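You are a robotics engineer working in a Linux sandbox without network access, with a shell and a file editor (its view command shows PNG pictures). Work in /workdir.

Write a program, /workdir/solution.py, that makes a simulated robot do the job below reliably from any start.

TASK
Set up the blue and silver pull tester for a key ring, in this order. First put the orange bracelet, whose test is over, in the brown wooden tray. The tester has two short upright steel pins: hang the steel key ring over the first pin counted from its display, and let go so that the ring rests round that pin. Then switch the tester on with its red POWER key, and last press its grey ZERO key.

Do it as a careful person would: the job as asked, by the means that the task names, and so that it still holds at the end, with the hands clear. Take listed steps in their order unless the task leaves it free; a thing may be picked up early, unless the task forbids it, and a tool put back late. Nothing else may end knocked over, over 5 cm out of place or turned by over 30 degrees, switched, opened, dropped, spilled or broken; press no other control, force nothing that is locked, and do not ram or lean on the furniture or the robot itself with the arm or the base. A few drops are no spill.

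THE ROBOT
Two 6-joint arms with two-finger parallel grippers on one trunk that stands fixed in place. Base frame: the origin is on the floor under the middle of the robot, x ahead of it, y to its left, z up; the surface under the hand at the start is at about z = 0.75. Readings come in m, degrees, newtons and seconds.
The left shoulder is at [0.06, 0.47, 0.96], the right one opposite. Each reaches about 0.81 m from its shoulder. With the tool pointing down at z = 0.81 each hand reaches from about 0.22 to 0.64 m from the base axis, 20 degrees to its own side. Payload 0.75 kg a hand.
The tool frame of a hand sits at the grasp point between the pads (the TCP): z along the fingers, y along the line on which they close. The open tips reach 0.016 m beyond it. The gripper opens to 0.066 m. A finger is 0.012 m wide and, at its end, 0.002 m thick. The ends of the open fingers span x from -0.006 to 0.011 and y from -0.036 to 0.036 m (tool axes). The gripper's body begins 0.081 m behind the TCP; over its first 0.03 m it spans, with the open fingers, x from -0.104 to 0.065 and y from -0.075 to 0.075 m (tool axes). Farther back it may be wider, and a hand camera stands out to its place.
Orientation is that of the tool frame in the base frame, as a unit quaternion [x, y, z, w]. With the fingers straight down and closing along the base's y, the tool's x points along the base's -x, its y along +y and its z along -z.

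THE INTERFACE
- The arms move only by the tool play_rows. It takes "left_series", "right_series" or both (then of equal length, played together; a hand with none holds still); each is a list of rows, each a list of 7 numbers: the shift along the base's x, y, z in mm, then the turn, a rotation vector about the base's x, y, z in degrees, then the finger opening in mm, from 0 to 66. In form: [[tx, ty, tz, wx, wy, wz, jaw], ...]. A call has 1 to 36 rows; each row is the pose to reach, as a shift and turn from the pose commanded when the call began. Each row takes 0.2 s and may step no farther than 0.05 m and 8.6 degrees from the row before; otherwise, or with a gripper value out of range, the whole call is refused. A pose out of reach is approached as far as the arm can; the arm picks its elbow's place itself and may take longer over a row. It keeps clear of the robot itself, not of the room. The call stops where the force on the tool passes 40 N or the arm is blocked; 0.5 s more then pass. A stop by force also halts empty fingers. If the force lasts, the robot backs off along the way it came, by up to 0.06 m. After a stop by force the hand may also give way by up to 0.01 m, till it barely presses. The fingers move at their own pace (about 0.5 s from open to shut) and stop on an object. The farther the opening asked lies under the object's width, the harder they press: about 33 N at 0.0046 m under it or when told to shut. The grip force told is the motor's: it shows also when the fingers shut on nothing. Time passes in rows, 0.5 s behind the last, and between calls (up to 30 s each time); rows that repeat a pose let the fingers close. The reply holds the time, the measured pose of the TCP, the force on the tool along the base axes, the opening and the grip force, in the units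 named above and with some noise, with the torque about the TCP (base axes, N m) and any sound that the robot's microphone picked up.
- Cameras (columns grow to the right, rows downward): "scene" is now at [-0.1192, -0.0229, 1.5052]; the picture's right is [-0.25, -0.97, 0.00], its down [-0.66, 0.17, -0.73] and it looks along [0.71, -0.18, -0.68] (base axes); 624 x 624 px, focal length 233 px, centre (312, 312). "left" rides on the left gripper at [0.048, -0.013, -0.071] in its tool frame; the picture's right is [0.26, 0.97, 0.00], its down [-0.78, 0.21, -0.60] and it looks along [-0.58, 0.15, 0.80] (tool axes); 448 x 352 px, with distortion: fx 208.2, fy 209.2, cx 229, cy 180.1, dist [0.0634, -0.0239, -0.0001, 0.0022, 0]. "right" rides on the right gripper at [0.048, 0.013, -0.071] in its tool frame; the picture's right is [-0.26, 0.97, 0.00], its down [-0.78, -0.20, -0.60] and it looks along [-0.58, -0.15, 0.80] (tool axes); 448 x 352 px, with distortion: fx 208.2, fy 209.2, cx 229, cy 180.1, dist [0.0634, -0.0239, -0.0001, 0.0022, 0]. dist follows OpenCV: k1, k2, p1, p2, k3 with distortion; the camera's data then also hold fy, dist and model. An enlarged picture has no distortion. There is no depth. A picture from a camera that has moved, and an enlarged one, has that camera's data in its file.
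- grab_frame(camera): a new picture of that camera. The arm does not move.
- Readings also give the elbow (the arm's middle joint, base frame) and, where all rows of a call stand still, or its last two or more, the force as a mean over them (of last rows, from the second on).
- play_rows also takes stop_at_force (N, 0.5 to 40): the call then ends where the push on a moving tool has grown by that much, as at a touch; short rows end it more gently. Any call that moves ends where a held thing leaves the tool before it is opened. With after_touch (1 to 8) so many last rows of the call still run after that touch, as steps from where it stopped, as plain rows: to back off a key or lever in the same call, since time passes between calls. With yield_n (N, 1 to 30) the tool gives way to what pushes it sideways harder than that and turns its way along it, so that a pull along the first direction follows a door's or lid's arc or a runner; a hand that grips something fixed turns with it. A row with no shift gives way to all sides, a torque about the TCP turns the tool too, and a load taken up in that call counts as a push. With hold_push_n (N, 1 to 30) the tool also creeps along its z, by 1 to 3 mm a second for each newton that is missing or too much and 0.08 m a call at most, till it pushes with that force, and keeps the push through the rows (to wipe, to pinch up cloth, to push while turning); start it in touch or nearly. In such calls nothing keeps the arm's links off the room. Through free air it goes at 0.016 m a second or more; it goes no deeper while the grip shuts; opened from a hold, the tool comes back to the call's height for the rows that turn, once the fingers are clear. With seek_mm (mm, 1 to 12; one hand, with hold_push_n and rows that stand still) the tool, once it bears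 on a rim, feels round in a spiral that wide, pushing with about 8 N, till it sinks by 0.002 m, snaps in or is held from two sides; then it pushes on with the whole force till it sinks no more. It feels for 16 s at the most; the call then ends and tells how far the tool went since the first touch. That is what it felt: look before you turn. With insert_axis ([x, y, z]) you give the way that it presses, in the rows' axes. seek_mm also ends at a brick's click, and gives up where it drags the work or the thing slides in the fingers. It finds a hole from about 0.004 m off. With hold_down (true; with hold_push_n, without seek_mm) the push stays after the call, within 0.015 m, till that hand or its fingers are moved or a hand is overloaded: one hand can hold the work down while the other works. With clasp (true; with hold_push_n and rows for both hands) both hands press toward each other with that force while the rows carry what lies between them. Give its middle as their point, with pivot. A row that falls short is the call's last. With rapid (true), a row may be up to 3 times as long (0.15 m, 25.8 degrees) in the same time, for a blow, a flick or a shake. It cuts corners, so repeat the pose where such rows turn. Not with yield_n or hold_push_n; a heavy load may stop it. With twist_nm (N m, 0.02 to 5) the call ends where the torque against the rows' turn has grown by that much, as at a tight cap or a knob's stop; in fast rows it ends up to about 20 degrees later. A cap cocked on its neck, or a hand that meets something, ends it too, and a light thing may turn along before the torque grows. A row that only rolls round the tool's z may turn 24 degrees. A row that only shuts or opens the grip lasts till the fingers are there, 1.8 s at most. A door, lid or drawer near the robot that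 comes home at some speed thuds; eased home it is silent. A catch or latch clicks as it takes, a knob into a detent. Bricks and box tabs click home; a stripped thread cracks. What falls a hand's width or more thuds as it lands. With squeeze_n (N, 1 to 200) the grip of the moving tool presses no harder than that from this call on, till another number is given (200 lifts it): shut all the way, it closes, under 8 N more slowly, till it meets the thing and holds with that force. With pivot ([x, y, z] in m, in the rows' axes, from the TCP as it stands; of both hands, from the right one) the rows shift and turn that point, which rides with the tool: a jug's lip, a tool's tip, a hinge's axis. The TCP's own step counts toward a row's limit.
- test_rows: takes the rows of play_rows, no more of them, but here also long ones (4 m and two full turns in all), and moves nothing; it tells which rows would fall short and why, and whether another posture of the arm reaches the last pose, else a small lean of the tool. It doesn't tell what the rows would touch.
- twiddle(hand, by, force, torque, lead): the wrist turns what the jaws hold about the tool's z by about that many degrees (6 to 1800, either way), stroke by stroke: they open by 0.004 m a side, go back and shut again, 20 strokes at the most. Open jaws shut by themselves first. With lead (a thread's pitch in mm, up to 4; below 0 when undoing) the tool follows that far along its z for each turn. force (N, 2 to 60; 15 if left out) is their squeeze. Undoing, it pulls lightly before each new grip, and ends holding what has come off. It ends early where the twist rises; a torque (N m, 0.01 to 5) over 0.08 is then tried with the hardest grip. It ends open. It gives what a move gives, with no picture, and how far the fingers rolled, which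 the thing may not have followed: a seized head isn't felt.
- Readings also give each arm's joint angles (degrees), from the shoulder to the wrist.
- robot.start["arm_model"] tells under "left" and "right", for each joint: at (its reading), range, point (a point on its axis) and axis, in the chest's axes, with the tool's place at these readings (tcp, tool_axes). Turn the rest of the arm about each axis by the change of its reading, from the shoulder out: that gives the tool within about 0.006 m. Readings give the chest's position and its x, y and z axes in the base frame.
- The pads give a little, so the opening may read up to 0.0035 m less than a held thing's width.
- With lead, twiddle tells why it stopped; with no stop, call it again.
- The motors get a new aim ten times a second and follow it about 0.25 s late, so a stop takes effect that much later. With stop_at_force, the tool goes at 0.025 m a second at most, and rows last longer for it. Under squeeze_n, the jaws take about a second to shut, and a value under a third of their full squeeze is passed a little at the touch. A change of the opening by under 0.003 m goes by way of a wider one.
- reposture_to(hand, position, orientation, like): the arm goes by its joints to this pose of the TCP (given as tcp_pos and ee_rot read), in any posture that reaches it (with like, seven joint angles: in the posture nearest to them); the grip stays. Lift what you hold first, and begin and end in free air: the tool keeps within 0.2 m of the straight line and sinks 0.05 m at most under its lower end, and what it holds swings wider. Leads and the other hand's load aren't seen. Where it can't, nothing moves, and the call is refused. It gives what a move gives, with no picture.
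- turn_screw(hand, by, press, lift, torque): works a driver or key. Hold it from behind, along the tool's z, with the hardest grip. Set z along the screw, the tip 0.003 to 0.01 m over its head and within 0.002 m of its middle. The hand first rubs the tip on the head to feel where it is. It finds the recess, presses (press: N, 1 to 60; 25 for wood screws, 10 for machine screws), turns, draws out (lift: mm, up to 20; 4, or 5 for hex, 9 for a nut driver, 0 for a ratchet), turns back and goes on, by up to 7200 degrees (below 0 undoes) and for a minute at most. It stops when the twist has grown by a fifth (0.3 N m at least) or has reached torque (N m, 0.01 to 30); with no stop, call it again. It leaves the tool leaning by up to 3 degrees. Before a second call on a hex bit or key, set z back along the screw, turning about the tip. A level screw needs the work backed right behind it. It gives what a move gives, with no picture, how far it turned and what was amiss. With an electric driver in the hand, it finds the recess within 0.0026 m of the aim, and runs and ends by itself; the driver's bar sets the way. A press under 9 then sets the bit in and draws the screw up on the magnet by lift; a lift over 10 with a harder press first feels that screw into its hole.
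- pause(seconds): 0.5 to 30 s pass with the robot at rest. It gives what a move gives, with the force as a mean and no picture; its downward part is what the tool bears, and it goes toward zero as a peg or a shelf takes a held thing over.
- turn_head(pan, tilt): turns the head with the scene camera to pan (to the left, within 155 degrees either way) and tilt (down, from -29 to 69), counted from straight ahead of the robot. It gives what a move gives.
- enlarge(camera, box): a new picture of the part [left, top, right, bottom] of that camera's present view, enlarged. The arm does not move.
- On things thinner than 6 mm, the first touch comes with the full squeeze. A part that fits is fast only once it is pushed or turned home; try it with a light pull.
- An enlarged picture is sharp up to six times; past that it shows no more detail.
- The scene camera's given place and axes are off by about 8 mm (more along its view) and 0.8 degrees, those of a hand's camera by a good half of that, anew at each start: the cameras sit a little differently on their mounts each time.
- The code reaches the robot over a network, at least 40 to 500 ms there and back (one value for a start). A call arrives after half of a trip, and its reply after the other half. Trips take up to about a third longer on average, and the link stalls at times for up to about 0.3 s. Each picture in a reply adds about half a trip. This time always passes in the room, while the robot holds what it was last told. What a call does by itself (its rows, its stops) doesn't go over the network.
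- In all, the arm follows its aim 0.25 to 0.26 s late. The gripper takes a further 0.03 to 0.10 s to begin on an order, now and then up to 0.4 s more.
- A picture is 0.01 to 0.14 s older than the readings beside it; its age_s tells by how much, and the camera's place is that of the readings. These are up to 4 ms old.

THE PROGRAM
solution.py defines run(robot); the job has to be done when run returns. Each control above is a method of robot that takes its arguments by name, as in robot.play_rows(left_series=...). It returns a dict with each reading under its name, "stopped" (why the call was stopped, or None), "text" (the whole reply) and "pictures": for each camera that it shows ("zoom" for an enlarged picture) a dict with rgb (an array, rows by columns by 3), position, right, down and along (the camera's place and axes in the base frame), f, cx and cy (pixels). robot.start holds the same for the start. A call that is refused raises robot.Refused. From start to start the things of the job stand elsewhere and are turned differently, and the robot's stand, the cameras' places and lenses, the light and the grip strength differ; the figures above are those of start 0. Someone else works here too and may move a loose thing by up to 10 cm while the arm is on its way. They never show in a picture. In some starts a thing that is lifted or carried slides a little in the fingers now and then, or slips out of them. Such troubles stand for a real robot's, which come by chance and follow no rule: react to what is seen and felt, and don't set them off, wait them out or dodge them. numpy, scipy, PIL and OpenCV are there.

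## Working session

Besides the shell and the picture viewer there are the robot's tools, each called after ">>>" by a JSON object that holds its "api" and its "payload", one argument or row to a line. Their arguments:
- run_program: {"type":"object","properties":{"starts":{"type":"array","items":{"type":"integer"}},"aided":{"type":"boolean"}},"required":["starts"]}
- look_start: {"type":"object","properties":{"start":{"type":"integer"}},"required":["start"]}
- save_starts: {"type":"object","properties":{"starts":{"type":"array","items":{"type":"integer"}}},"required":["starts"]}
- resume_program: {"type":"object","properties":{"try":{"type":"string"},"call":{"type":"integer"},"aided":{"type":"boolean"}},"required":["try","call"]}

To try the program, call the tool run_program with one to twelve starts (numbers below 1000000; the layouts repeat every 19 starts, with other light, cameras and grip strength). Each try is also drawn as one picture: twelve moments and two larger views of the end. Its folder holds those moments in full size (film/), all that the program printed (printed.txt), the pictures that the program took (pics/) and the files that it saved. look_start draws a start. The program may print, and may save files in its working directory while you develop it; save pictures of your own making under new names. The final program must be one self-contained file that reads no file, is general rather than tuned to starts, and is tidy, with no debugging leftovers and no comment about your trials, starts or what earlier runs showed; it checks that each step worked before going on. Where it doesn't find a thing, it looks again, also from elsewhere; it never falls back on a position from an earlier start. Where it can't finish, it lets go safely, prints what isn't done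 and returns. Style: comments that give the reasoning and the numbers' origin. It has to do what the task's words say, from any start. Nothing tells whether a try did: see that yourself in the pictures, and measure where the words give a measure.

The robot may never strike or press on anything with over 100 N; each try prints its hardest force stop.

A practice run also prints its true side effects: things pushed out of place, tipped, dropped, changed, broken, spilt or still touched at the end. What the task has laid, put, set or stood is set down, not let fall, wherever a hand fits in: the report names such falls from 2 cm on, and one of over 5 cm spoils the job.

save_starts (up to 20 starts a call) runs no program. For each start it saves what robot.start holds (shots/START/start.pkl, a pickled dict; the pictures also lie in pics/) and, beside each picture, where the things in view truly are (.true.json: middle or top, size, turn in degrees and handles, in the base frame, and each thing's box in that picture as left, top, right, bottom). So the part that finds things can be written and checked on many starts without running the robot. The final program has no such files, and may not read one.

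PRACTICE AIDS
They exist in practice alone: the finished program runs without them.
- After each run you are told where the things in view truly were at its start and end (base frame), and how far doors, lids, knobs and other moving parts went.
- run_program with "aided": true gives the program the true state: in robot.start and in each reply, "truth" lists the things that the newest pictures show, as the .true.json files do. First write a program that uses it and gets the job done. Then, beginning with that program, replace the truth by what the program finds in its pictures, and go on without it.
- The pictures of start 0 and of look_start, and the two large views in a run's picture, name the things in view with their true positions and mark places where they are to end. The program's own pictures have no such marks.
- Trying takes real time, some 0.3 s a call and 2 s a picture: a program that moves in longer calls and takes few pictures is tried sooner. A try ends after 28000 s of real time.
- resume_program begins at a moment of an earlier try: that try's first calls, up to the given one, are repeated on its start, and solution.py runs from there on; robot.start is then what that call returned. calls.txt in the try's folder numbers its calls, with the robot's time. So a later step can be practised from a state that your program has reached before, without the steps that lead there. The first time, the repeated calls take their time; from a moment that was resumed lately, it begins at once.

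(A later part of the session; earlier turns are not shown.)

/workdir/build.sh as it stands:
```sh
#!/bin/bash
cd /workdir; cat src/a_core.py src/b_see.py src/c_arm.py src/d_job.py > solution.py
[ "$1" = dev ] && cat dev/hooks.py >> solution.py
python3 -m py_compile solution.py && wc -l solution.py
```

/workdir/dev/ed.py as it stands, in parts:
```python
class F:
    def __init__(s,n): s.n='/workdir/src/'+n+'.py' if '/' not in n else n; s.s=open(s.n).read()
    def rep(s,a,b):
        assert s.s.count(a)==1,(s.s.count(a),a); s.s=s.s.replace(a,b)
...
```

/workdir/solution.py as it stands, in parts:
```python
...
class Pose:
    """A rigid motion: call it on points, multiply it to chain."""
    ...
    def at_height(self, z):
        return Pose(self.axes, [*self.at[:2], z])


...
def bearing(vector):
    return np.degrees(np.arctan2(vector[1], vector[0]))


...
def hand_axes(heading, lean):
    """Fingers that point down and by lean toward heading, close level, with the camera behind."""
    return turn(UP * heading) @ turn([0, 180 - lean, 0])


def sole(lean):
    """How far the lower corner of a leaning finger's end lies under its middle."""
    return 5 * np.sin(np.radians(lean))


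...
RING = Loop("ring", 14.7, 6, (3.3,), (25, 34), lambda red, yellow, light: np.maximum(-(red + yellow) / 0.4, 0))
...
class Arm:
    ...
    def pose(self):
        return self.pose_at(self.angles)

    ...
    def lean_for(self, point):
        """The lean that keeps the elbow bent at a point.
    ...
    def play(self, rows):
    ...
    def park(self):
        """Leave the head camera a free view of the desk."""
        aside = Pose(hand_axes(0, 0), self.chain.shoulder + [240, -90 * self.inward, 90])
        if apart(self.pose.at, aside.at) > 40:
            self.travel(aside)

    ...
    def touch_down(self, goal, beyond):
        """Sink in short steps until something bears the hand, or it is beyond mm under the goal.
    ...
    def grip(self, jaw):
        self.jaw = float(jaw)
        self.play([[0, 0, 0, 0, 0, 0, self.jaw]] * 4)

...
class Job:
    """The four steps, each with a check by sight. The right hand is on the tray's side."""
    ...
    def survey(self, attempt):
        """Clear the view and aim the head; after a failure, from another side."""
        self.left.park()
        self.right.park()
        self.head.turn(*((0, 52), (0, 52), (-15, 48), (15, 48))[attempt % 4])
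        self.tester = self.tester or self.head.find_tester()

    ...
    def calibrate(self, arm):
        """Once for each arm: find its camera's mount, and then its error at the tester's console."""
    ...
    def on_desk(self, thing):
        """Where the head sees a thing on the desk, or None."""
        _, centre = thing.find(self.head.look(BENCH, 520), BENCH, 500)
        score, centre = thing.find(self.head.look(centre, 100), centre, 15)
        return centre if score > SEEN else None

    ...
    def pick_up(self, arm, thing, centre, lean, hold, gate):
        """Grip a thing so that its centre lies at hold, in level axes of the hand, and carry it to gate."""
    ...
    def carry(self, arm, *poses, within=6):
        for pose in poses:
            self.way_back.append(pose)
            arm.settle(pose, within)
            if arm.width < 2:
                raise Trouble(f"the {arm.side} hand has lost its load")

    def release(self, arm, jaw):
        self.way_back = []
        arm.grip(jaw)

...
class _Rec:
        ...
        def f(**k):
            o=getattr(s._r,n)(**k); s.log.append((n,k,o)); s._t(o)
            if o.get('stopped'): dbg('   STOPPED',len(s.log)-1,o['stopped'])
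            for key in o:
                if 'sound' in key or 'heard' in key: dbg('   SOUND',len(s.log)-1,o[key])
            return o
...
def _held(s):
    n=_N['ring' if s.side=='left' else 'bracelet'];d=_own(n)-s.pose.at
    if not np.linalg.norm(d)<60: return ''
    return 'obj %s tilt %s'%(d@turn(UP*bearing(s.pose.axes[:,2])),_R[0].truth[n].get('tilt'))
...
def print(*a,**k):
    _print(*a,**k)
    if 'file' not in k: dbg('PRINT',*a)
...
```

```bash
cd /workdir && cat src/d_job.py; cat dev/hooks.py dev/lg.sh dev/sum.sh dev/ed.py; ls runs* tries* 2>/dev/null | head; ls
```

```text
# ----------------------------------------------------------------------------------- the job

class Job:
    """The four steps, each with a check by sight. The right hand is on the tray's side."""

    def __init__(self, robot):
        self.head, self.left, self.right = Head(robot), Arm(robot, "left"), Arm(robot, "right")
        self.troubles = (Trouble, robot.Refused)
        self.tester = None
        self.last_key = None        # the key that clicked last
        self.way_back = []          # the poses that a held thing has come through

    def accomplish(self, is_done, act):
        """Act until the step is seen to be done; tells whether it is."""
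        for attempt in range(ATTEMPTS + 1):
            try:
                self.survey(attempt)
                if is_done():
                    return True
                if attempt < ATTEMPTS:
                    act()
            except self.troubles as trouble:
                print("Trouble:", trouble)
                self.let_go()
        return False

    def survey(self, attempt):
        """Clear the view and aim the head; after a failure, from another side."""
        self.left.park()
        self.right.park()
        self.head.turn(*((0, 52), (0, 52), (-15, 48), (15, 48))[attempt % 4])
        self.tester = self.tester or self.head.find_tester()

    def let_go(self):
        """Set a held thing down where it was taken up, and bring the hands clear."""
        way, self.way_back = self.way_back, []
        for arm in (self.left, self.right):
            if way and arm.jaw == 0 and arm.width > 2:
                with contextlib.suppress(*self.troubles):
                    for pose in way[:0:-1]:
                        arm.settle(pose, 8)
                with contextlib.suppress(*self.troubles):
                    arm.touch_down(arm.pose.at_height(way[0].at[2]), 6)
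                with contextlib.suppress(*self.troubles):
                    arm.grip(arm.width + 16)
            with contextlib.suppress(*self.troubles):
                arm.park()

    def calibrate(self, arm):
        """Once for each arm: find its camera's mount, and then its error at the tester's console."""
        if arm.sightings:
            return
        arm.jaw = 50.0
        for pose in arm.lookouts():
            arm.travel(pose)
            if arm.find_mount():
                break
        else:
            raise Trouble(f"the {arm.side} camera does not see its fingertips")
        arm.jaw = 66.0
        console = self.tester(top_of("console"))
        back = max(50, apart(console, arm.chain.shoulder) - 550)
        for swing in (15, -10, 35):
            heading = arm.outward(console) + swing * arm.inward
            arm.travel(Pose(hand_axes(heading, 10), console + turn(UP * heading) @ [-back, 0, 55 + back / 4]))
            if arm.locate(self.tester):
                return
        raise Trouble(f"the {arm.side} camera does not see the tester")

    def on_desk(self, thing):
        """Where the head sees a thing on the desk, or None."""
        _, centre = thing.find(self.head.look(BENCH, 520), BENCH, 500)
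        score, centre = thing.find(self.head.look(centre, 100), centre, 15)
        return centre if score > SEEN else None

    def on_deck(self):
        """Where the head sees the ring on the tester's deck, or None."""
        middle = self.tester(top_of("deck"))
        view = self.head.look(self.tester.at, 115).blank(self.tester, ABOVE_DECK)
        score, centre = RING_BY_GLINT.find(view, middle, 105)
        return centre if score > 0.4 and abs(self.tester.inverse()(centre)[0]) < 50 else None

    def seek_by_hand(self, thing, arm):
        """Search the desk with a hand's camera."""
        for pose in arm.lookouts():
            arm.travel(pose)
            score, centre = thing.find(arm.look(), pose.at * [1, 1, 0], 200)
            if score > SEEN + 0.1:
                return centre
        raise Trouble(f"the {thing.name} is not seen")

    def clear_height(self, start, end, radius):
        """How high a thing of this radius must go to pass the tester between two points."""
        points = self.tester.inverse()(np.linspace(start, end, 40))[:, None, :2]
        gaps = np.maximum(OBSTACLES[:, 0:4:2] - points, points - OBSTACLES[:, 1:4:2]).max(-1)
        return OBSTACLES[(gaps < radius).any(0), 5].max(initial=0) + 15

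    def pick_up(self, arm, thing, centre, lean, hold, gate):
        """Grip a thing so that its centre lies at hold, in level axes of the hand, and carry it to gate."""
        def grasp_at(point):
            return Pose(hand_axes(heading, lean), point - turn(UP * heading) @ hold)

        def look(loop, near, search):
            score, found = loop.find(arm.look().blank(self.tester, ABOVE_DECK if near[2] > 12 else []), near, search)
            if score < SEEN:
                raise Trouble(f"the {thing.name} is no longer where it was")
            return found

        arm.jaw = 48.0
        low = max(gate.at[2], self.clear_height(centre, gate.at, 1.5 * thing.radius) - hold[2])
        headings = sorted(np.arange(-35, 176, 15) * arm.inward, key=lambda one: abs(one - bearing(gate.axes[:, 2])))
        for (height, margin), heading in itertools.product(((low, 24), (low, 10), (110, 10)), headings):
            grasp = grasp_at(centre)
            # With little lean the camera looks down steeply, so an error in height matters little.
            hover = Pose(hand_axes(heading, 10), grasp.at + turn(UP * heading) @ [-20, 0, 35 + thing.radius])
            above = grasp.at_height(centre[2] + thing.heights[-1] * 1.4 + 12)
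            if arm.manages([hover.at_height(120), hover, above, grasp, grasp.at_height(height), gate.at_height(height)],
                           self.tester, centre[2], margin):
                break
        else:
            raise Trouble(f"the {thing.name} is out of the hand's reach")
        arm.travel(hover)
        arm.settle(hover, 8)
        centre = look(thing, centre, 22)
        for _ in range(3):
            grasp = grasp_at(centre)
            arm.settle(grasp.at_height(above.at[2]), 4)
            if arm.touch_down(grasp, 8) > 10:
                raise Trouble(f"the fingers do not get down beside the {thing.name}")
            if thing is BRACELET:
                break
            # Seen at a slant, an error in height looks like one in place. Now the height is known.
            meant = arm.pose.at + turn(UP * heading) @ hold
            centre = look(RING_BY_GLINT, meant, 10)
            if (np.abs((centre - meant) @ turn(UP * heading))[:2] < [2.2, 5]).all():
                break
            arm.settle(arm.pose.shifted(UP * 15), 4)
        self.way_back = [grasp]
        arm.grip(0)
        if not thing.widths[0] < arm.width < thing.widths[1]:
            self.release(arm, 48)
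            raise Trouble(f"the fingers missed the {thing.name}")
        self.carry(arm, grasp.at_height(height), gate.at_height(height), gate)

    def carry(self, arm, *poses, within=6):
        for pose in poses:
            self.way_back.append(pose)
            arm.settle(pose, within)
            if arm.width < 2:
                raise Trouble(f"the {arm.side} hand has lost its load")

    def release(self, arm, jaw):
        self.way_back = []
        arm.grip(jaw)

    def bracelet_in_tray(self):
        tray, view = self.head.find_tray()
        # Its height is not seen. So it has to be within the rim whether it lies on the floor or on something.
        for height in (TRAY_FLOOR[2], 18):
            score, centre = BRACELET.find(view, tray(UP * height), 130)
            if score < SEEN or (np.abs(tray.inverse()(centre)[:2]) > TRAY_FLOOR[:2] - BRACELET.radius).any():
                return False
        return True

    def stow_bracelet(self):
        arm = self.right
        tray, view = self.head.find_tray()
        spot = free_spot(view, tray, arm.chain.shoulder)
        centre = self.on_desk(BRACELET)
        self.calibrate(arm)
        if centre is None:
            centre = self.seek_by_hand(BRACELET, arm)
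        lean, outward = arm.lean_for(spot), arm.outward(spot)
        hold = np.array([-lean / 6, -BRACELET.radius, -sole(lean)])

        def holding(point, heading):
            return Pose(hand_axes(heading, lean), point - turn(UP * heading) @ hold)

        seat = holding(spot, outward + 15)
        gate = holding((arm.chain.shoulder + turn(UP * outward) @ [330, 0, 0]) * [1, 1, 0] + UP * 42, outward + 70)
        porch = holding(spot - turn(UP * outward) @ [190, 0, -44], outward + 40)
        self.pick_up(arm, BRACELET, centre, lean, hold, gate)
        self.carry(arm, porch, within=3)
        if not self.head.tray_stays(tray):
            raise Trouble("the tray is no longer where it was")
        arm.move(seat.at_height(porch.at[2] + 4), step=8)
        if arm.touch_down(seat, 3) > 16:
            raise Trouble("the bracelet does not get down into the tray")
        self.release(arm, 28)

    def ring_round_pin(self):
        centre = self.on_deck()
        return centre is not None and apart(centre, self.tester.at) < 9

    def hang_ring(self):
        arm, tester = self.left, self.tester
        thing, centre = RING_BY_GLINT, self.on_deck()
        if centre is None:
            thing, centre = RING, self.on_desk(RING)
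        self.calibrate(arm)
        if centre is None:
            centre = self.seek_by_hand(RING, arm)
        lean, heading = arm.lean_for(tester.at), bearing(tester.axes[:, 0]) - 70
        hold = np.array([-lean / 10, 0, -sole(lean)])
        axes = hand_axes(heading, lean)
        self.pick_up(arm, thing, centre, lean, hold, Pose(axes, tester([-105, 5, 40])))
        RING.find(arm.look((140, 70, 320, 211)), arm.pose.at + UP * hold[2], 12)
        score, centre = RING_BY_GLINT.find(arm.look((140, 70, 320, 211)), arm.pose.at + UP * hold[2], 12)
        if score < 0.3:
            raise Trouble("the ring is not seen level between the fingers")
        held = arm.pose.inverse()(centre)
        self.carry(arm, Pose(axes, tester([-38, 15, 64])))
        arm.locate(tester)
        seat = Pose(axes, tester([0, 1.5, DECK_Z]) - axes @ held)
        self.carry(arm, seat.at_height(PIN_TOP + 15), within=3)
        RING_BY_GLINT.find(arm.look((140, 70, 320, 211)), arm.pose.at + UP * hold[2], 12)
        if arm.touch_down(seat, 3) > 10:
            raise Trouble("the ring does not go down over the pin")
        self.release(arm, 41)

    def display_lit(self):
        """The display is blank when off; when on, its dark figures cover about a quarter of it."""
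        middle = top_of("display")
        seen = self.head.look(self.tester(middle), 100).colours(self.tester(grid(10, 24, 0.5) + middle))[..., 1]
        return np.mean(seen < 0.65 * np.percentile(seen, 85)) > 0.08

    def press(self, key):
        arm, top = self.left, self.tester(top_of(key))
        lean = arm.lean_for(top)
        on_key = Pose(hand_axes(arm.outward(top), lean), top + UP * sole(lean))
        self.calibrate(arm)
        arm.jaw = 66.0
        arm.travel(on_key.shifted(-60 * on_key.axes[:, 2]))
        if not arm.locate(self.tester):
            raise Trouble(f"the left camera does not see the {key} key")
        arm.grip(0)
        arm.settle(on_key.shifted(UP * 14), 2.5)
        self.last_key = None
        arm.move(on_key.shifted(UP * -4), step=6)
        for _ in range(3):
            if "click" not in arm.heard:
                arm.push(5)
        if "click" in arm.heard:
            self.last_key = key
        arm.move(on_key.shifted(UP * 45), step=12)

    def switch_on(self):
        self.press("POWER")

    def zeroed(self):
        return self.last_key == "ZERO" and self.display_lit()

    def zero(self):
        self.press("ZERO" if self.display_lit() else "POWER")


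def run(robot):
    job = Job(robot)
    steps = [("put the bracelet in the tray", job.bracelet_in_tray, job.stow_bracelet),
             ("hang the ring over the first pin", job.ring_round_pin, job.hang_ring),
             ("switch the tester on", job.display_lit, job.switch_on),
             ("press ZERO", job.zeroed, job.zero)]
    # The order is part of the job, so it ends at the first step that cannot be done.
    while steps and job.accomplish(*steps[0][1:]):
        steps.pop(0)
    print("Not done: " + "; ".join(name for name, _, _ in steps) if steps else "All four steps are done.")

# ---- dev hooks
import pickle as _pk, time as _tm
np.set_printoptions(suppress=True, precision=1, linewidth=220)
_LOG=open('log.txt','w')
def dbg(*a): print(*a,file=_LOG,flush=True)
class _Rec:
    def __init__(s,robot): s._r=robot; s.start=robot.start; s.Refused=robot.Refused; s.log=[('start',{},robot.start)]; s.truth={}; s._t(robot.start)
    def _t(s,o):
        for t in o.get('truth') or []: s.truth[t['name']]=t
    def __getattr__(s,n):
        def f(**k):
            o=getattr(s._r,n)(**k); s.log.append((n,k,o)); s._t(o)
            if o.get('stopped'): dbg('   STOPPED',len(s.log)-1,o['stopped'])
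            for key in o:
                if 'sound' in key or 'heard' in key: dbg('   SOUND',len(s.log)-1,o[key])
            return o
        return f
_R=[None]
def _n(): return len(_R[0].log)-1
def _wrap(cls,name,show):
    f=getattr(cls,name)
    def g(self,*a,**k):
        r=f(self,*a,**k); dbg(_n(),name,*show(self,r,*a,**k)); return r
    setattr(cls,name,g)
_wrap(Arm,'move',lambda s,r,*g,**k:(s.side[0],g[-1].at,'err',s.pose.at-g[-1].at,turn_between(g[-1].axes,s.pose.axes),'Fz',s.upward_force,'w %.1f'%s.width,'q',s.angles.round().astype(int),_held(s)))
_wrap(Arm,'grip',lambda s,r,*a,**k:(a,'w %.1f'%s.width,s.pose.at,'Fz',s.upward_force,_held(s)))
_wrap(Arm,'push',lambda s,r,by:('%.1f'%by,s.pose.at,'Fz',s.upward_force,_held(s)))
_wrap(Arm,'touch_down',lambda s,r,*a,**k:('%.1f'%r,s.pose.at))
_wrap(Arm,'find_mount',lambda s,r:(r,s.mount.at))
_wrap(Arm,'locate',lambda s,r,*a:(r,s.offsets,s.rest.at,turn_between(np.eye(3),s.rest.axes)))
_wrap(Model,'fit',lambda s,r,*a:(r[0],'%.2f'%r[1]))
_run=run
def run(robot):
    _R[0]=rec=_Rec(robot)
    try: _run(rec)
    finally:
        dbg('cpu',_tm.process_time()); _pk.dump(_FINDS,open('finds.pkl','wb'));_pk.dump([(n,k,o if n!='play_rows' else {a:b for a,b in o.items() if a!='pictures'}) for n,k,o in rec.log],open('rec.pkl','wb'))
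def _tr(n):
    t=_R[0].truth.get(n)
    return None if not t else np.array(t.get('centre',t.get('top')))*1000-DESK
_J=[None]
_ji=Job.__init__
def _jinit(s,r): _J[0]=s; _ji(s,r)
Job.__init__=_jinit
def _own(n):
    "truth in the program's frame"
    if _tr(n) is None or _J[0].tester is None: return np.full(3,np.nan)
    return _J[0].tester(_tr(n)-_tr('tester pins')-[0,13,-18])
_N={'ring':'large key ring','bracelet':'orange bracelet'}
def _held(s):
    n=_N['ring' if s.side=='left' else 'bracelet'];d=_own(n)-s.pose.at
    if not np.linalg.norm(d)<60: return ''
    return 'obj %s tilt %s'%(d@turn(UP*bearing(s.pose.axes[:,2])),_R[0].truth[n].get('tilt'))
_wrap(Loop,'find',lambda s,r,*a:(s.name,'%.2f'%r[0],r[1],'err',(r[1]-_own(_N[s.name]))[:2],'rel',(r[1]-a[1])[:2]))
_wrap(Head,'find_tester',lambda s,r:(r.at,))
_wrap(Head,'find_tray',lambda s,r:(r[0].at,'err',r[0].at-_own('wooden tray')))
_wrap(Arm,'manages',lambda s,r,g,*a:(r,round(bearing(g[2].axes[:,2])),g[2].at))
_print=print
def print(*a,**k):
    _print(*a,**k)
    if 'file' not in k: dbg('PRINT',*a)
for _k in('bracelet_in_tray','ring_round_pin','display_lit','zeroed'): _wrap(Job,_k,lambda s,r:(r,))
_FINDS=[]
_f0=Loop.find
def _f1(s,v,near,search):
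    r=_f0(s,v,near,search)
    if search<400: _FINDS.append(dict(call=_n(),name=s.name,glint=s is RING_BY_GLINT,rgb=v.rgb.astype(np.float16),pose=(v.pose.axes,v.pose.at),focal=v.focal,centre=v.centre,near=near,search=search,res=r,true=_own(_N[s.name]),tester=(_J[0].tester.axes,_J[0].tester.at)))
    return r
Loop.find=_f1
#!/bin/bash
# usage: lg.sh run from to
d=$(ls -d /workdir/runs/*$1 | tail -1)
sed -E 's/ +/ /g; s/\[ /[/g; s/\. / /g; s/\.\]/]/g; s/ \]/]/g' $d/log.txt | awk -v a=${2:-0} -v b=${3:-9999} '{if($1+0>0)n=$1+0} n>=a&&n<=b' | cut -c1-190
#!/bin/bash
# usage: sum.sh runprefix [pattern]
for d in /workdir/runs/$1*; do echo == $(basename $d); /workdir/dev/lg.sh $(basename $d) | grep -E "${2:-find (ring|brace)|touch_down|grip|STOP|PRINT|manages True|SOUND}" | grep -vE "find ring 0.[123].* 18\] err \[-?[0-9]{3}|find bracelet 0.[01]" | cut -c1-120; done
class F:
    def __init__(s,n): s.n='/workdir/src/'+n+'.py' if '/' not in n else n; s.s=open(s.n).read()
    def rep(s,a,b):
        assert s.s.count(a)==1,(s.s.count(a),a); s.s=s.s.replace(a,b)
    def between(s,a,b,new):
        i=s.s.index(a);j=s.s.index(b,i) if b else len(s.s); s.s=s.s[:i]+new+s.s[j:]
    def __enter__(s): return s
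    def __exit__(s,e,*a):
        if not e: open(s.n,'w').write(s.s)
runs:
002_start0
003_start0
004_start0
004_start15
004_start4
005_start1
005_start13
005_start17
005_start2
__pycache__
build.sh
dev
mont.py
pics
runs
shots
solution.py
src
start0
summ.py
```

```bash
cd /workdir && dev/lg.sh 013_start3 | grep -n "" | sed -n '60,200p' | cut -c1-200
```

```text
60:61 find bracelet 0.92 [737.3 -257.5 4] err [-0.1 1] rel [28.3 22.7]
61:61 find bracelet 0.91 [720.3 -251.8 18] err [-17.1 6.7] rel [11.3 28.3]
62:61 bracelet_in_tray True
63:64 find ring 0.32 [500.2 -59.2 18] err [271.5 -139.6] rel [-19.6 -91]
64:64 ring_round_pin False
65:65 find ring 0.31 [522.6 85 18] err [293.9 4.6] rel [2.8 53.2]
66:66 find ring 0.76 [228 81 0] err [-0.7 0.6] rel [-222 81]
67:67 find ring 0.84 [229 80.5 0] err [0.3 0.1] rel [1 -0.5]
68:68 move l [290 200 130] err [-2.2 10.7 2.2] [0.2 0.1 -0.1] Fz -1.4 w 50.0 q [50 14 104 -2 73 -9] 
69:69 find_mount True [45.2 -11 -86.9]
70:70 move l [485.4 219.2 110.5] err [0.1 -4.7 -7.1] [-0 0.3 0.1] Fz 1.8 w 66.0 q [30 28 87 4 55 -19] 
71:71 fit [-1.3 2.8 3.2 -1.5 0.7 0.2] 0.96
72:71 locate True [0.1 -0.3 -0 1.8 0.3 -0.4] [-2.5 2.2 0.1] [-0.1 0 -0]
73:72 manages False -70 [229.5 79.1 16.6]
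74:73 manages False -55 [229.9 79.3 16.6]
75:74 manages False -85 [229.1 79 16.6]
76:75 manages False -40 [230.2 79.5 16.6]
77:76 manages False -100 [228.7 79 16.6]
78:77 manages False -25 [230.4 79.9 16.6]
79:78 manages False -115 [228.4 79.1 16.6]
80:79 manages False -10 [230.5 80.2 16.6]
81:80 manages False -130 [228 79.3 16.6]
82:81 manages False 5 [230.5 80.6 16.6]
83:82 manages True -145 [227.8 79.6 16.6]
84:83 move l [244.1 91.1 120] err [5 1.3 2.2] [0.2 1.5 0.2] Fz -1.8 w 48.0 q [58 20 97 10 64 -92] 
85:84 move l [244.1 91.1 51] err [0 1.1 1.6] [-0.3 0.1 -0.4] Fz 6.0 w 48.0 q [59 26 103 11 51 -94] obj [19.5 0.6 -50.6] tilt 0
86:85 move l [244.1 91.1 51] err [0.2 -1.3 -0.9] [-0.4 -0.1 0.1] Fz 4.0 w 48.0 q [59 27 102 11 50 -93] obj [18.2 -2 -48.1] tilt 0
87:86 find ring 0.98 [229 84 0] err [0.3 3.6] rel [0 3.5]
88:87 move l [227.8 83.1 16.6] err [-1 0.5 -0.2] [0.4 0 -0.1] Fz 5.1 w 48.0 q [59 31 104 19 46 -100] obj [0.2 3.8 -14.4] tilt 0
89:88 move l [227.8 83.1 11.4] err [-1.9 0.5 -0.1] [0.4 0.4 -0.1] Fz 5.1 w 48.0 q [59 32 104 19 46 -100] obj [-0.5 4.3 -9.4] tilt 0
90:89 move l [227.8 83.1 7.3] err [0.2 -1.4 1.1] [-0.2 -0.2 0.3] Fz 6.3 w 48.0 q [59 32 104 20 44 -100] obj [0.2 1.5 -6.4] tilt 0
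91:90 move l [227.8 83.1 5.6] err [-0.1 -0.1 0.5] [-0.2 -0.1 -0.3] Fz 4.8 w 48.0 q [59 32 104 20 44 -101] obj [0.7 2.7 -4.1] tilt 0
92:91 move l [227.8 83.1 4.1] err [0.9 0.8 -1.3] [0.3 -0.1 -0.1] Fz 3.2 w 48.0 q [59 33 104 20 44 -101] obj [2 3 -0.8] tilt 0
93:92 move l [227.8 83.1 0.8] err [1.3 0.4 1.9] [0.1 -0.1 0] Fz 11.6 w 48.5 q [59 33 104 20 44 -101] obj [2.2 2.4 -0.7] tilt 0
94:93 push -1.4 [229 83.7 2.7] Fz 10.7 obj [2.2 2.5 -0.7] tilt 0
95:93 touch_down 1.4 [229 83.7 2.7]
96:94 find ring 0.70 [229.7 85 1.4] err [1.1 4.7] rel [-0.5 0.5]
97:95 grip (0,) w 0.0 [227.5 83.1 2.8] Fz 7.2 obj [-11.6 2.9 37.2] tilt 90
98:96 grip (48,) w 48.1 [227.6 82.9 2.9] Fz -0.8 obj [-41.7 22.5 -0.9] tilt 0
99:PRINT Trouble: the fingers missed the ring
100:97 move l [227.6 82.9 120] err [-0.9 -2.2 -3] [0.1 0.1 -0.1] Fz -9.7 w 48.1 q [59 20 99 16 61 -94] 
101:99 move l [300 560.2 300.1] err [-0 1.2 -1] [0.2 0.5 0.4] Fz -9.6 w 48.1 q [-20 -18 108 -2 90 -19] 
102:102 find ring 0.31 [522.6 85 18] err [247.9 -3.5] rel [2.8 53.2]
103:102 ring_round_pin False
104:103 find ring 0.32 [500.2 -59.2 18] err [225.5 -147.7] rel [-19.6 -91]
105:104 find ring 0.87 [274.5 88.5 0] err [-0.1 0] rel [-175.5 88.5]
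106:105 find ring 0.97 [274 88 0] err [-0.6 -0.5] rel [-0.5 -0.5]
107:106 manages True -70 [274.5 86.6 16.6]
108:107 move l [267.7 105.4 120] err [4.8 3.5 -5] [-0 0.1 0.3] Fz 1.6 w 48.1 q [58 15 107 1 49 -12] 
109:108 move l [267.7 105.4 51] err [-0.6 1.5 1.3] [-0.1 -0.4 -0.1] Fz 7.0 w 48.1 q [59 22 111 1 38 -12] obj [19.9 0.1 -50.3] tilt 0
110:109 move l [267.7 105.4 51] err [-1.2 0.7 -0.5] [0 0.5 -0.1] Fz 2.1 w 48.1 q [59 23 110 2 38 -13] obj [19.2 2.6 -48.5] tilt 0
111:110 find ring 0.85 [273 91.5 0] err [-1.6 3] rel [-1 3.5]
112:111 move l [273.5 90.1 16.6] err [0.8 -2.1 -0.2] [0.1 -0.2 0.4] Fz 6.4 w 48.1 q [59 28 111 3 27 -14] obj [-0.3 0.5 -14.4] tilt 0
113:112 move l [273.5 90.1 11.4] err [-0.2 -0.4 0.7] [-0.3 -0.1 -0.3] Fz 6.2 w 48.1 q [59 28 112 5 26 -16] obj [1.6 0.8 -10.2] tilt 0
114:113 move l [273.5 90.1 7.8] err [-0.2 1.3 0.2] [0.3 0.2 0.3] Fz 5.0 w 48.1 q [59 28 112 4 26 -15] obj [3.1 0.2 -6] tilt 0
115:114 move l [273.5 90.1 5.3] err [-0.5 -1.1 0.1] [-0.2 0.2 -0.2] Fz 6.6 w 48.1 q [59 29 111 5 25 -17] obj [1 1.4 -3.5] tilt 0
116:115 move l [273.5 90.1 3.5] err [0 -0.1 1.1] [-0.1 -0.2 -0.2] Fz 6.3 w 48.1 q [59 29 112 4 25 -16] obj [1.8 0.5 -2.5] tilt 0
117:116 push 2.0 [273.9 90.2 3] Fz 9.9 obj [1.9 0.1 -1] tilt 0
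118:117 move l [273.5 90.1 1] err [0.5 -0.2 2.2] [0 -0.5 -0.2] Fz 14.4 w 48.1 q [59 29 112 4 24 -15] obj [1.5 0.1 -1.2] tilt 0
119:118 push -2.6 [274 89.4 3.3] Fz 8.0 obj [1.1 0.2 -1.3] tilt 0
120:118 touch_down 1.9 [274 89.4 3.3]
121:119 find ring 0.76 [271.5 93.3 2] err [-3.1 4.9] rel [-2 2.5]
122:120 move l [274 89.4 18.3] err [-0.1 -0.5 -1.2] [0.3 0.1 0] Fz -11.1 w 48.1 q [59 27 111 3 27 -14] obj [0.7 0.5 -15.1] tilt 0
123:121 move l [272 91.9 16.6] err [1.5 -1.4 1.6] [-0.3 -0.1 0.4] Fz -7.4 w 48.1 q [59 27 112 4 26 -15] obj [2.3 0.3 -16.2] tilt 0
124:122 move l [272 91.9 13.2] err [-1.2 0.5 2.8] [-0.5 0.1 -0.1] Fz 5.1 w 48.1 q [59 27 113 5 26 -16] obj [5 2.3 -14] tilt 0
125:123 push 5.0 [271 92.1 11.2] Fz 6.3 obj [4.6 2.3 -9.2] tilt 0
126:124 move l [272 91.9 8.1] err [0.3 1.2 -0.6] [0.1 -0.1 -0] Fz 3.8 w 48.1 q [59 28 112 4 25 -16] obj [5.2 0.5 -5.5] tilt 0
127:125 move l [272 91.9 5.5] err [0.8 -1.1 -0.5] [0.2 -0.1 -0] Fz 6.0 w 48.1 q [59 29 112 4 25 -15] obj [2.8 0.8 -3] tilt 0
128:126 move l [272 91.9 3] err [-0 -0.8 0.7] [-0.3 0.1 0] Fz 6.6 w 48.1 q [59 29 112 5 24 -16] obj [3.4 1.6 -1.7] tilt 0
129:127 move l [272 91.9 1.7] err [0.6 -0.1 1.2] [-0.1 -0.2 0.3] Fz 10.0 w 48.2 q [59 29 112 4 24 -15] obj [3.8 0.7 -0.9] tilt 0
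130:128 push -0.8 [272.6 91.7 2.9] Fz 6.5 obj [3.7 0.7 -0.9] tilt 0
131:128 touch_down -0.4 [272.6 91.7 2.9]
132:129 find ring 0.77 [271.6 93.1 1.6] err [-3 4.7] rel [-0.5 0]
133:130 grip (0,) w 27.8 [272.1 91.3 2.9] Fz 5.9 obj [6.7 1.3 -0.9] tilt 2
134:131 move l [272 91.9 40] err [0.8 1.1 -2.1] [0.3 0 -0.2] Fz -10.1 w 1.6 q [59 24 112 3 30 -15] obj [5.8 -11.9 3.1] tilt 55
135:PRINT Trouble: the left hand has lost its load
136:132 move l [272.8 93 120] err [2.4 -2.5 0.6] [0.3 0.3 -0] Fz -10.5 w 1.6 q [59 15 106 2 45 -13] obj [6.6 -11.4 2.4] tilt 55
137:133 move l [300 560.2 300.1] err [-5.7 -2.7 5.7] [-0 -0.9 -0.2] Fz -10.6 w 1.6 q [-20 -20 108 -2 91 -19] obj [2 -14.9 2.2] tilt 42
138:136 find ring 0.34 [521.9 87.1 18] err [226.2 -456.5] rel [2.1 55.3]
139:136 ring_round_pin False
140:137 find ring 0.35 [521.9 87.1 18] err [226.2 -456.5] rel [2.1 55.3]
141:138 find ring 0.34 [663 379.5 0] err [367.4 -164] rel [213 379.5]
142:139 find ring 0.38 [663.5 379.5 0] err [367.9 -164] rel [0.5 0]
143:140 move l [290 200 130] err [-1.2 9 1.1] [0.2 -0.1 0.3] Fz -1.5 w 1.6 q [50 16 103 -4 73 -8] obj [-7.7 13.9 -0.1] tilt 29
144:141 find ring 0.37 [102 136 0] err [-178.4 -59.5] rel [-188 -64]
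145:142 move l [290 70 130] err [-0.1 1.4 -5.3] [0.4 0.2 -0.1] Fz -0.5 w 1.6 q [60 37 69 -2 86 0] obj [-7.6 12.6 0.3] tilt 28
146:143 find ring 0.37 [290 43.3 0] err [7.3 -15.2] rel [0 -26.7]
147:144 move l [290 340 130] err [1 -3.3 7.1] [-0.9 -0.2 0.3] Fz -2.5 w 1.6 q [34 0 123 -7 67 -23] obj [-6.1 15.4 0.9] tilt 30
148:145 find ring 0.38 [490 362.7 0] err [208.9 39.2] rel [200 22.7]
149:146 move l [290 480 130] err [0.1 -2.3 3.3] [-0.5 -0.3 -0.5] Fz -0.6 w 1.6 q [8 -9 134 -12 62 -47] obj [-5.4 17.2 0.7] tilt 30
150:147 find ring 0.36 [106 389.3 0] err [-171.8 -75.1] rel [-184 -90.7]
151:PRINT Trouble: the ring is not seen
152:148 move l [300 560.2 300.1] err [-0.2 -6.2 -4.1] [0.1 0.5 0] Fz -9.5 w 1.6 q [-18 -18 109 -2 90 -18] obj [-4.2 14.1 0] tilt 41
153:151 find ring 0.34 [581.4 -33.3 18] err [278.7 -572.9] rel [61.6 -65.1]
154:151 ring_round_pin False
155:152 find ring 0.34 [581.4 -33.3 18] err [278.7 -572.9] rel [61.6 -65.1]
156:153 find ring 0.28 [195 442.5 0] err [-107.7 -97] rel [-255 442.5]
157:154 find ring 0.00 [188.5 446 0] err [-114.2 -93.5] rel [-6.5 3.5]
158:155 move l [290 200 130] err [-1 11.5 -2.5] [0.6 0.2 0] Fz 0.1 w 1.6 q [50 16 104 -4 73 -9] obj [-8 14.3 -0.5] tilt 29
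159:156 find ring 0.37 [290 182.7 0] err [9.6 -14.8] rel [0 -17.3]
160:157 move l [290 70 130] err [1.1 -0.9 -2.8] [0.4 0 -0.2] Fz -1.5 w 1.6 q [60 37 68 -2 87 0] obj [-8.8 12.2 -1.2] tilt 29
161:158 find ring 0.37 [292.7 39.3 0] err [8 -16.2] rel [2.7 -30.7]
162:159 move l [290 340 130] err [-0.6 -4 5.1] [-1 -0.2 0.3] Fz -1.5 w 1.6 q [34 0 123 -7 67 -23] obj [-6.9 16.4 -1.1] tilt 31
163:160 find ring 0.37 [106 238.7 0] err [-173.1 -82.8] rel [-184 -101.3]
164:161 move l [290 480 130] err [0.3 0.7 3] [-0.5 -0 -0.3] Fz -2.9 w 1.6 q [7 -8 134 -12 62 -47] obj [-6.3 17.1 -1] tilt 30
165:162 find ring 0.36 [292.7 448 0] err [13.9 -18.5] rel [2.7 -32]
166:PRINT Trouble: the ring is not seen
167:163 move l [300 560.2 300.1] err [0.5 -7.1 -1.9] [0.3 0.6 0.3] Fz -9.4 w 1.6 q [-18 -18 108 -2 90 -17] obj [-9.3 11.7 -0.2] tilt 41
168:166 find ring 0.33 [500.2 -59.2 18] err [196.5 -597.8] rel [-19.6 -91]
169:166 ring_round_pin False
170:167 find ring 0.32 [523.3 85 18] err [219.6 -453.6] rel [3.5 53.2]
171:168 find ring 0.29 [480 -73.5 0] err [176.3 -612] rel [30 -73.5]
172:169 find ring 0.28 [480 -74.5 0] err [176.3 -613] rel [0 -1]
173:170 move l [290 200 130] err [-1.9 10.1 -1.4] [0.2 0.1 0.2] Fz -1.8 w 1.6 q [50 16 104 -4 73 -8] obj [-8.8 13.9 -1.6] tilt 30
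174:171 find ring 0.37 [102 137.3 0] err [-178.4 -58.2] rel [-188 -62.7]
175:172 move l [290 70 130] err [3.5 -0.9 -3.9] [0.3 0.2 -0.2] Fz -2.2 w 1.6 q [60 37 68 -2 87 0] obj [-8.5 12.7 -2.1] tilt 29
176:173 find ring 0.37 [295.3 39.3 0] err [8.6 -16.2] rel [5.3 -30.7]
177:174 move l [290 340 130] err [-2.9 -2.4 7.1] [-0.9 0 0.4] Fz -1.7 w 1.6 q [34 0 123 -7 67 -23] obj [-6.5 16 -2.1] tilt 31
178:175 find ring 0.37 [108.7 221.3 0] err [-168.5 -102.1] rel [-181.3 -118.7]
179:176 move l [290 480 130] err [0.3 0.5 -0] [-0.5 -0 -0.3] Fz -1.3 w 1.6 q [7 -8 134 -12 62 -47] obj [-6.2 17 -2] tilt 31
180:177 find ring 0.37 [292.7 448 0] err [13.9 -18.5] rel [2.7 -32]
181:PRINT Trouble: the ring is not seen
182:178 move l [300 560.2 300.1] err [0.1 -8.1 -2] [0.5 0.7 0.2] Fz -10.3 w 1.6 q [-17 -18 108 -3 90 -17] obj [-11.4 9.6 -1.1] tilt 41
183:181 find ring 0.32 [523.3 85 18] err [219.6 -452.6] rel [3.5 53.2]
184:181 ring_round_pin False
185:182 find ring 0.33 [500.2 -59.2 18] err [196.5 -596.8] rel [-19.6 -91]
186:183 find ring 0.28 [480 -73.5 0] err [176.3 -611] rel [30 -73.5]
187:184 find ring 0.29 [480 -74.5 0] err [176.3 -613] rel [0 -1]
188:185 move l [290 200 130] err [-0.6 10.7 -1.8] [0.4 0.2 0.2] Fz -1.4 w 1.6 q [50 16 104 -4 73 -9] obj [-8.3 14 -2.2] tilt 30
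189:186 find ring 0.37 [490 372 0] err [208.6 175.5] rel [200 172]
190:187 move l [290 70 130] err [0.9 -1.1 -3.9] [0.2 -0.3 -0.3] Fz -2.1 w 1.6 q [60 37 69 -2 87 0] obj [-8.9 11.8 -2.1] tilt 30
191:188 find ring 0.34 [292.7 38 0] err [8 -17.5] rel [2.7 -32]
192:189 move l [290 340 130] err [0.5 -2.5 5.3] [-0.8 0.2 -0] Fz -2.0 w 1.6 q [34 1 123 -7 67 -23] obj [-6.6 15.5 -2.3] tilt 31
193:190 find ring 0.37 [104.7 242.7 0] err [-176.5 -80.8] rel [-185.3 -97.3]
194:191 move l [290 480 130] err [0.3 -0.2 3.4] [-0.8 -0.4 -0] Fz -1.5 w 1.6 q [7 -9 134 -12 62 -47] obj [-6.5 17.2 -2.4] tilt 32
195:192 find ring 0.36 [106 392 0] err [-172.8 -73.5] rel [-184 -88]
196:PRINT Trouble: the ring is not seen
197:193 move l [300 560.2 300.1] err [-0.6 -6.7 -2.6] [0.4 0.7 -0.2] Fz -10.6 w 1.6 q [-18 -18 109 -2 90 -17] obj [-9.8 10.4 -1.5] tilt 42
198:196 find ring 0.34 [498.8 -59.2 18] err [196.1 -598.8] rel [-21 -91]
199:196 ring_round_pin False
200:PRINT Not done: hang the ring over the first pin; switch the tester on; press ZERO
```

```bash
cd /workdir && dev/lg.sh 013_start17 | grep -B8 -A8 STOPPED; echo; dev/lg.sh 013_start5 | sed -n '20,60p'
```

```text
137 find ring 0.61 [531 94 18] err [-0.2 -0.5] rel [2.1 56.7]
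137 ring_round_pin True
140 display_lit False
141 move l [492.3 212.6 109.2] err [0.2 1.2 -4.7] [0.6 0.4 0.2] Fz 0.8 w 65.6 q [30 26 92 4 48 -2] 
142 fit [1.8 0.3 1.5 0.2 0.3 -0.1] 0.94
142 locate True [0.7 0.2 -0.5 -4 0.2 1.4] [1 -5.2 0.7] [0 0.2 -0]
143 grip (0,) w 0.0 [494.9 213.5 106.1] Fz 2.1 
144 move l [505.7 204.6 65.3] err [-1.8 -0.3 -1.1] [0.2 0.2 -0.2] Fz 3.8 w 0.0 q [30 32 91 4 43 -2] 
 STOPPED 145 stopped in row 4 (left hand): the force on the tool passed its limit at 40 N (the readings are from after the stop); the commanded pose is now the measured one
 SOUND 145 click
PRINT Trouble: stopped in row 4 (left hand): the force on the tool passed its limit at 40 N (the readings are from after the stop); the commanded pose is now the measured one
146 move l [505.8 204.6 120] err [-0.5 0.7 -8.5] [0.6 0.7 0.2] Fz -8.4 w 0.0 q [30 27 88 4 50 -2] 
147 move l [300 560.2 299.9] err [1.2 -3.1 14.5] [-0.6 -1.2 0.2] Fz -8.0 w 0.0 q [-22 -19 107 5 92 -23] 
150 display_lit True
152 zeroed False
153 display_lit True
154 move l [492.6 181.3 109.2] err [-0.8 4.1 -4.8] [0.4 0 -0.1] Fz 0.4 w 66.0 q [32 28 89 4 49 -2] 

17 manages False 70 [234.7 -56.9 33]
18 manages False 115 [230.5 -82.4 33]
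18 manages False 55 [240.3 -50.1 33]
19 manages False 130 [233.6 -90.6 33]
19 manages False 40 [247.5 -45 33]
20 manages True 145 [238.7 -97.8 33]
21 move r [255.1 -109.2 120] err [1.3 -0.3 2.7] [-0.2 2 -0.3] Fz -2.7 w 47.9 q [58 17 101 14 61 -92] 
22 move r [255.1 -109.2 71.3] err [-1.3 -2.6 3.3] [0.3 -0.2 0.5] Fz 6.6 w 47.9 q [59 21 106 14 51 -93] 
23 move r [255.1 -109.2 71.3] err [0.5 0.7 0.7] [0.3 -0.2 0.3] Fz 2.2 w 47.9 q [59 22 106 14 51 -93] 
24 find bracelet 0.81 [263.3 -69.1 0] err [-1.1 4.8] rel [0 5.7]
25 move r [238.7 -92.1 33] err [-6.3 5.7 1.6] [-0.5 0.3 -1.2] Fz 4.8 w 47.9 q [48 34 105 52 58 -129] obj [-18.8 -28.9 -25.6] tilt 0
26 move r [238.7 -92.1 33] err [0.6 0.5 -0.4] [0.3 -0 -0.1] Fz 4.1 w 47.9 q [47 35 105 51 58 -131] obj [-10.2 -29 -23.6] tilt 0
27 move r [238.7 -92.1 27.6] err [0.8 -0.2 -0.3] [0 -0.1 0] Fz 6.4 w 47.9 q [47 35 105 51 58 -131] obj [-9.9 -29.4 -18.3] tilt 0
28 move r [238.7 -92.1 22.3] err [0.5 0.7 1.5] [0.2 -0.1 -0.1] Fz 6.1 w 47.9 q [47 36 105 52 58 -132] obj [-10.5 -28.9 -14.9] tilt 0
29 move r [238.7 -92.1 18.9] err [0.5 0.9 0.8] [0.3 -0.1 -0.1] Fz 5.7 w 47.9 q [47 36 105 52 57 -132] obj [-10.6 -28.8 -10.7] tilt 0
30 move r [238.7 -92.1 14.7] err [-1.1 -0.8 -0.2] [-0.3 0.4 -0] Fz 6.2 w 47.9 q [47 37 105 52 57 -132] obj [-11.4 -30.9 -5.5] tilt 0
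31 move r [238.7 -92.1 10] err [0.1 -0.4 -1.1] [0.1 -0.2 0.2] Fz 5.3 w 47.9 q [47 38 105 52 57 -134] obj [-10.4 -30 0.1] tilt 0
32 move r [238.7 -92.1 6.7] err [0.2 -0.2 1.2] [0.1 -0 0] Fz 11.3 w 47.1 q [47 38 105 53 57 -134] obj [-10.4 -29.8 1.1] tilt 0
33 push -1.3 [239 -92.3 7.9] Fz 9.1 obj [-10.3 -29.7 1.1] tilt 0
33 touch_down 4.6 [239 -92.3 7.9]
34 grip (0,) w 9.2 [239.7 -91.4 7.8] Fz 9.2 obj [-8.6 -27.5 3.2] tilt 3
35 move r [238.7 -92.1 45.3] err [-3 -3.7 -6.3] [-0.8 0.9 0.4] Fz -10.6 w 8.2 q [47 34 105 50 60 -129] obj [-7.8 -27.8 -1] tilt 4
36 move r [344.5 -369.3 45.3] err [5.6 6.7 6.7] [-0.6 -0.6 -0.3] Fz -12.3 w 7.3 q [-5 15 138 63 47 -142] obj [-8.4 -36.4 -1.1] tilt 8
37 move r [344.5 -369.3 45.3] err [0.7 1.3 2.8] [0.1 -0.3 0.1] Fz 4.8 w 7.3 q [-7 16 139 63 48 -145] obj [-8.5 -36.2 -1.1] tilt 8
38 move r [344.5 -369.3 45.3] err [0.2 -0.1 0.1] [0.1 0.2 -0.1] Fz 6.9 w 7.1 q [-7 17 138 63 48 -144] obj [-9.4 -36.6 -1.5] tilt 9
39 move r [545.6 -299 51.3] err [4.8 -2.8 -6.8] [-1 -0.1 0] Fz 6.3 w 7.0 q [9 32 107 73 29 -107] obj [-3.6 -36.9 -1.6] tilt 10
40 move r [545.6 -299 51.3] err [-3.3 0 -4.2] [-0.2 0.8 -0.2] Fz -9.3 w 7.0 q [9 31 108 73 30 -107] obj [-4 -36.8 -3.2] tilt 11
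41 move r [545.6 -299 51.3] err [0.6 1 0.8] [0.3 0.1 -0.1] Fz -9.6 w 6.8 q [9 30 108 74 30 -107] obj [-3.8 -36.9 -3.2] tilt 11
43 move r [740.6 -238.8 55.3] err [1.8 -4.4 -4.5] [-1.4 -0.1 -0.1] Fz 2.9 w 6.8 q [17 60 48 18 31 -24] obj [1.4 -33 0.1] tilt 11
44 push 5.0 [742.5 -242.6 46.2] Fz 4.5 obj [1.5 -32.6 0.8] tilt 11
45 push 5.0 [742.6 -242.2 41.8] Fz 5.6 obj [1.5 -32 0.2] tilt 11
46 push 5.0 [742.5 -241.9 37.5] Fz 6.7 obj [1.5 -32.3 0.5] tilt 11
47 push 5.0 [742.5 -241.7 33.2] Fz 6.8 obj [1.4 -32.5 0.8] tilt 11
48 push 5.0 [742.4 -241.6 28.1] Fz 6.6 obj [1.4 -32.7 0.9] tilt 11
49 push 5.0 [742.5 -241.6 23.7] Fz 8.0 obj [1.3 -32.7 0.3] tilt 11
50 push 5.0 [744.7 -240.6 24.1] Fz 10.4 obj [1.1 -32.6 0.9] tilt 10
51 push 5.0 [743.3 -235.7 17.7] Fz 5.8 obj [1.2 -32.6 5.3] tilt 9
52 push 4.1 [744 -234.4 17.8] Fz 4.9 obj [0.4 -32.6 5.2] tilt 9
53 push 4.2 [744.5 -231.6 16] Fz 12.1 obj [-0.5 -33 8] tilt 9
54 push 3.5 [744.4 -231.5 15.2] Fz 14.4 obj [0.9 -32.8 7.8] tilt 9
55 push -2.6 [744.9 -231.6 15.6] Fz 12.8 obj [0.6 -32.5 7.4] tilt 9
```

```bash
cd /workdir && PYTHONPATH=dev python3 - <<'E'
from ed import F
with F('c_arm') as f:
    f.rep("def play(self, rows):","def play(self, rows, **options):")
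    f.rep('np.array(series[1:]).tolist()})','np.array(series[1:]).tolist()}, **options)')
    f.rep("""    def grip(self, jaw):
        self.jaw = float(jaw)
        self.play([[0, 0, 0, 0, 0, 0, self.jaw]] * 4)""","""    def grip(self, jaw, **options):
        self.jaw = float(jaw)
        self.play([[0, 0, 0, 0, 0, 0, self.jaw]] * 4, **options)""")
with F('d_job') as f:
    f.rep("""        self.way_back = [grasp]
        arm.grip(0)""","""        self.way_back = [grasp]
        arm.grip(0, squeeze_n=thing.squeeze)""")
with F('b_see') as f:
    f.rep("def __init__(self, name, radius, gap, heights, widths, shade):","def __init__(self, name, radius, gap, heights, widths, squeeze, shade):")
    f.rep("when they hold it\n","when they hold it\n        self.squeeze = squeeze      # newtons\n")
    f.rep("(5, 15), (3, 20),","(5, 15), (3, 20), 200,")
    f.rep("(3.3,), (25, 34),","(3.3,), (25, 34), 8,")
    f.rep("(2,), (25, 34),","(2,), (25, 34), 8,")
E
cat > dev/exp_grip.py <<'E'

def _run(robot):
    job=Job(robot); job.survey(0); arm=job.left; tester=job.tester
    home=job.on_desk(RING); job.calibrate(arm); centre=home
    combos=[(sq,hx) for sq in (4,8,14) for hx in (-6,-3.5,-1,1.5)]
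    for sq,hx in combos:
        RING.squeeze=sq
        lean, heading = arm.lean_for(tester.at), bearing(tester.axes[:, 0]) - 70
        hold = np.array([hx, 0, -sole(lean)]); axes = hand_axes(heading, lean)
        try:
            job.pick_up(arm, RING, centre, lean, hold, Pose(axes, tester([-105, 5, 40])))
            a=_held(arm)
            job.carry(arm,Pose(axes, tester([-150, 60, 70])),Pose(axes, tester([-150, 40, 20])))
            print('RES',sq,hx,'w %.1f'%arm.width,a,'->',_held(arm),file=_LOG)
            arm.touch_down(arm.pose.at_height(sole(lean)),6); job.release(arm,48); centre=arm.pose.at*[1,1,0]
        except job.troubles as t:
            print('RES',sq,hx,'FAIL',str(t)[:80],file=_LOG)
            try:
                arm.touch_down(arm.pose.at_height(sole(lean)),6); job.release(arm,48); arm.park()
            except job.troubles: pass
            centre=job.on_desk(RING)
            if centre is None: return
E
./build.sh dev; cat dev/exp_grip.py >> solution.py
```

```text
1054 solution.py
```

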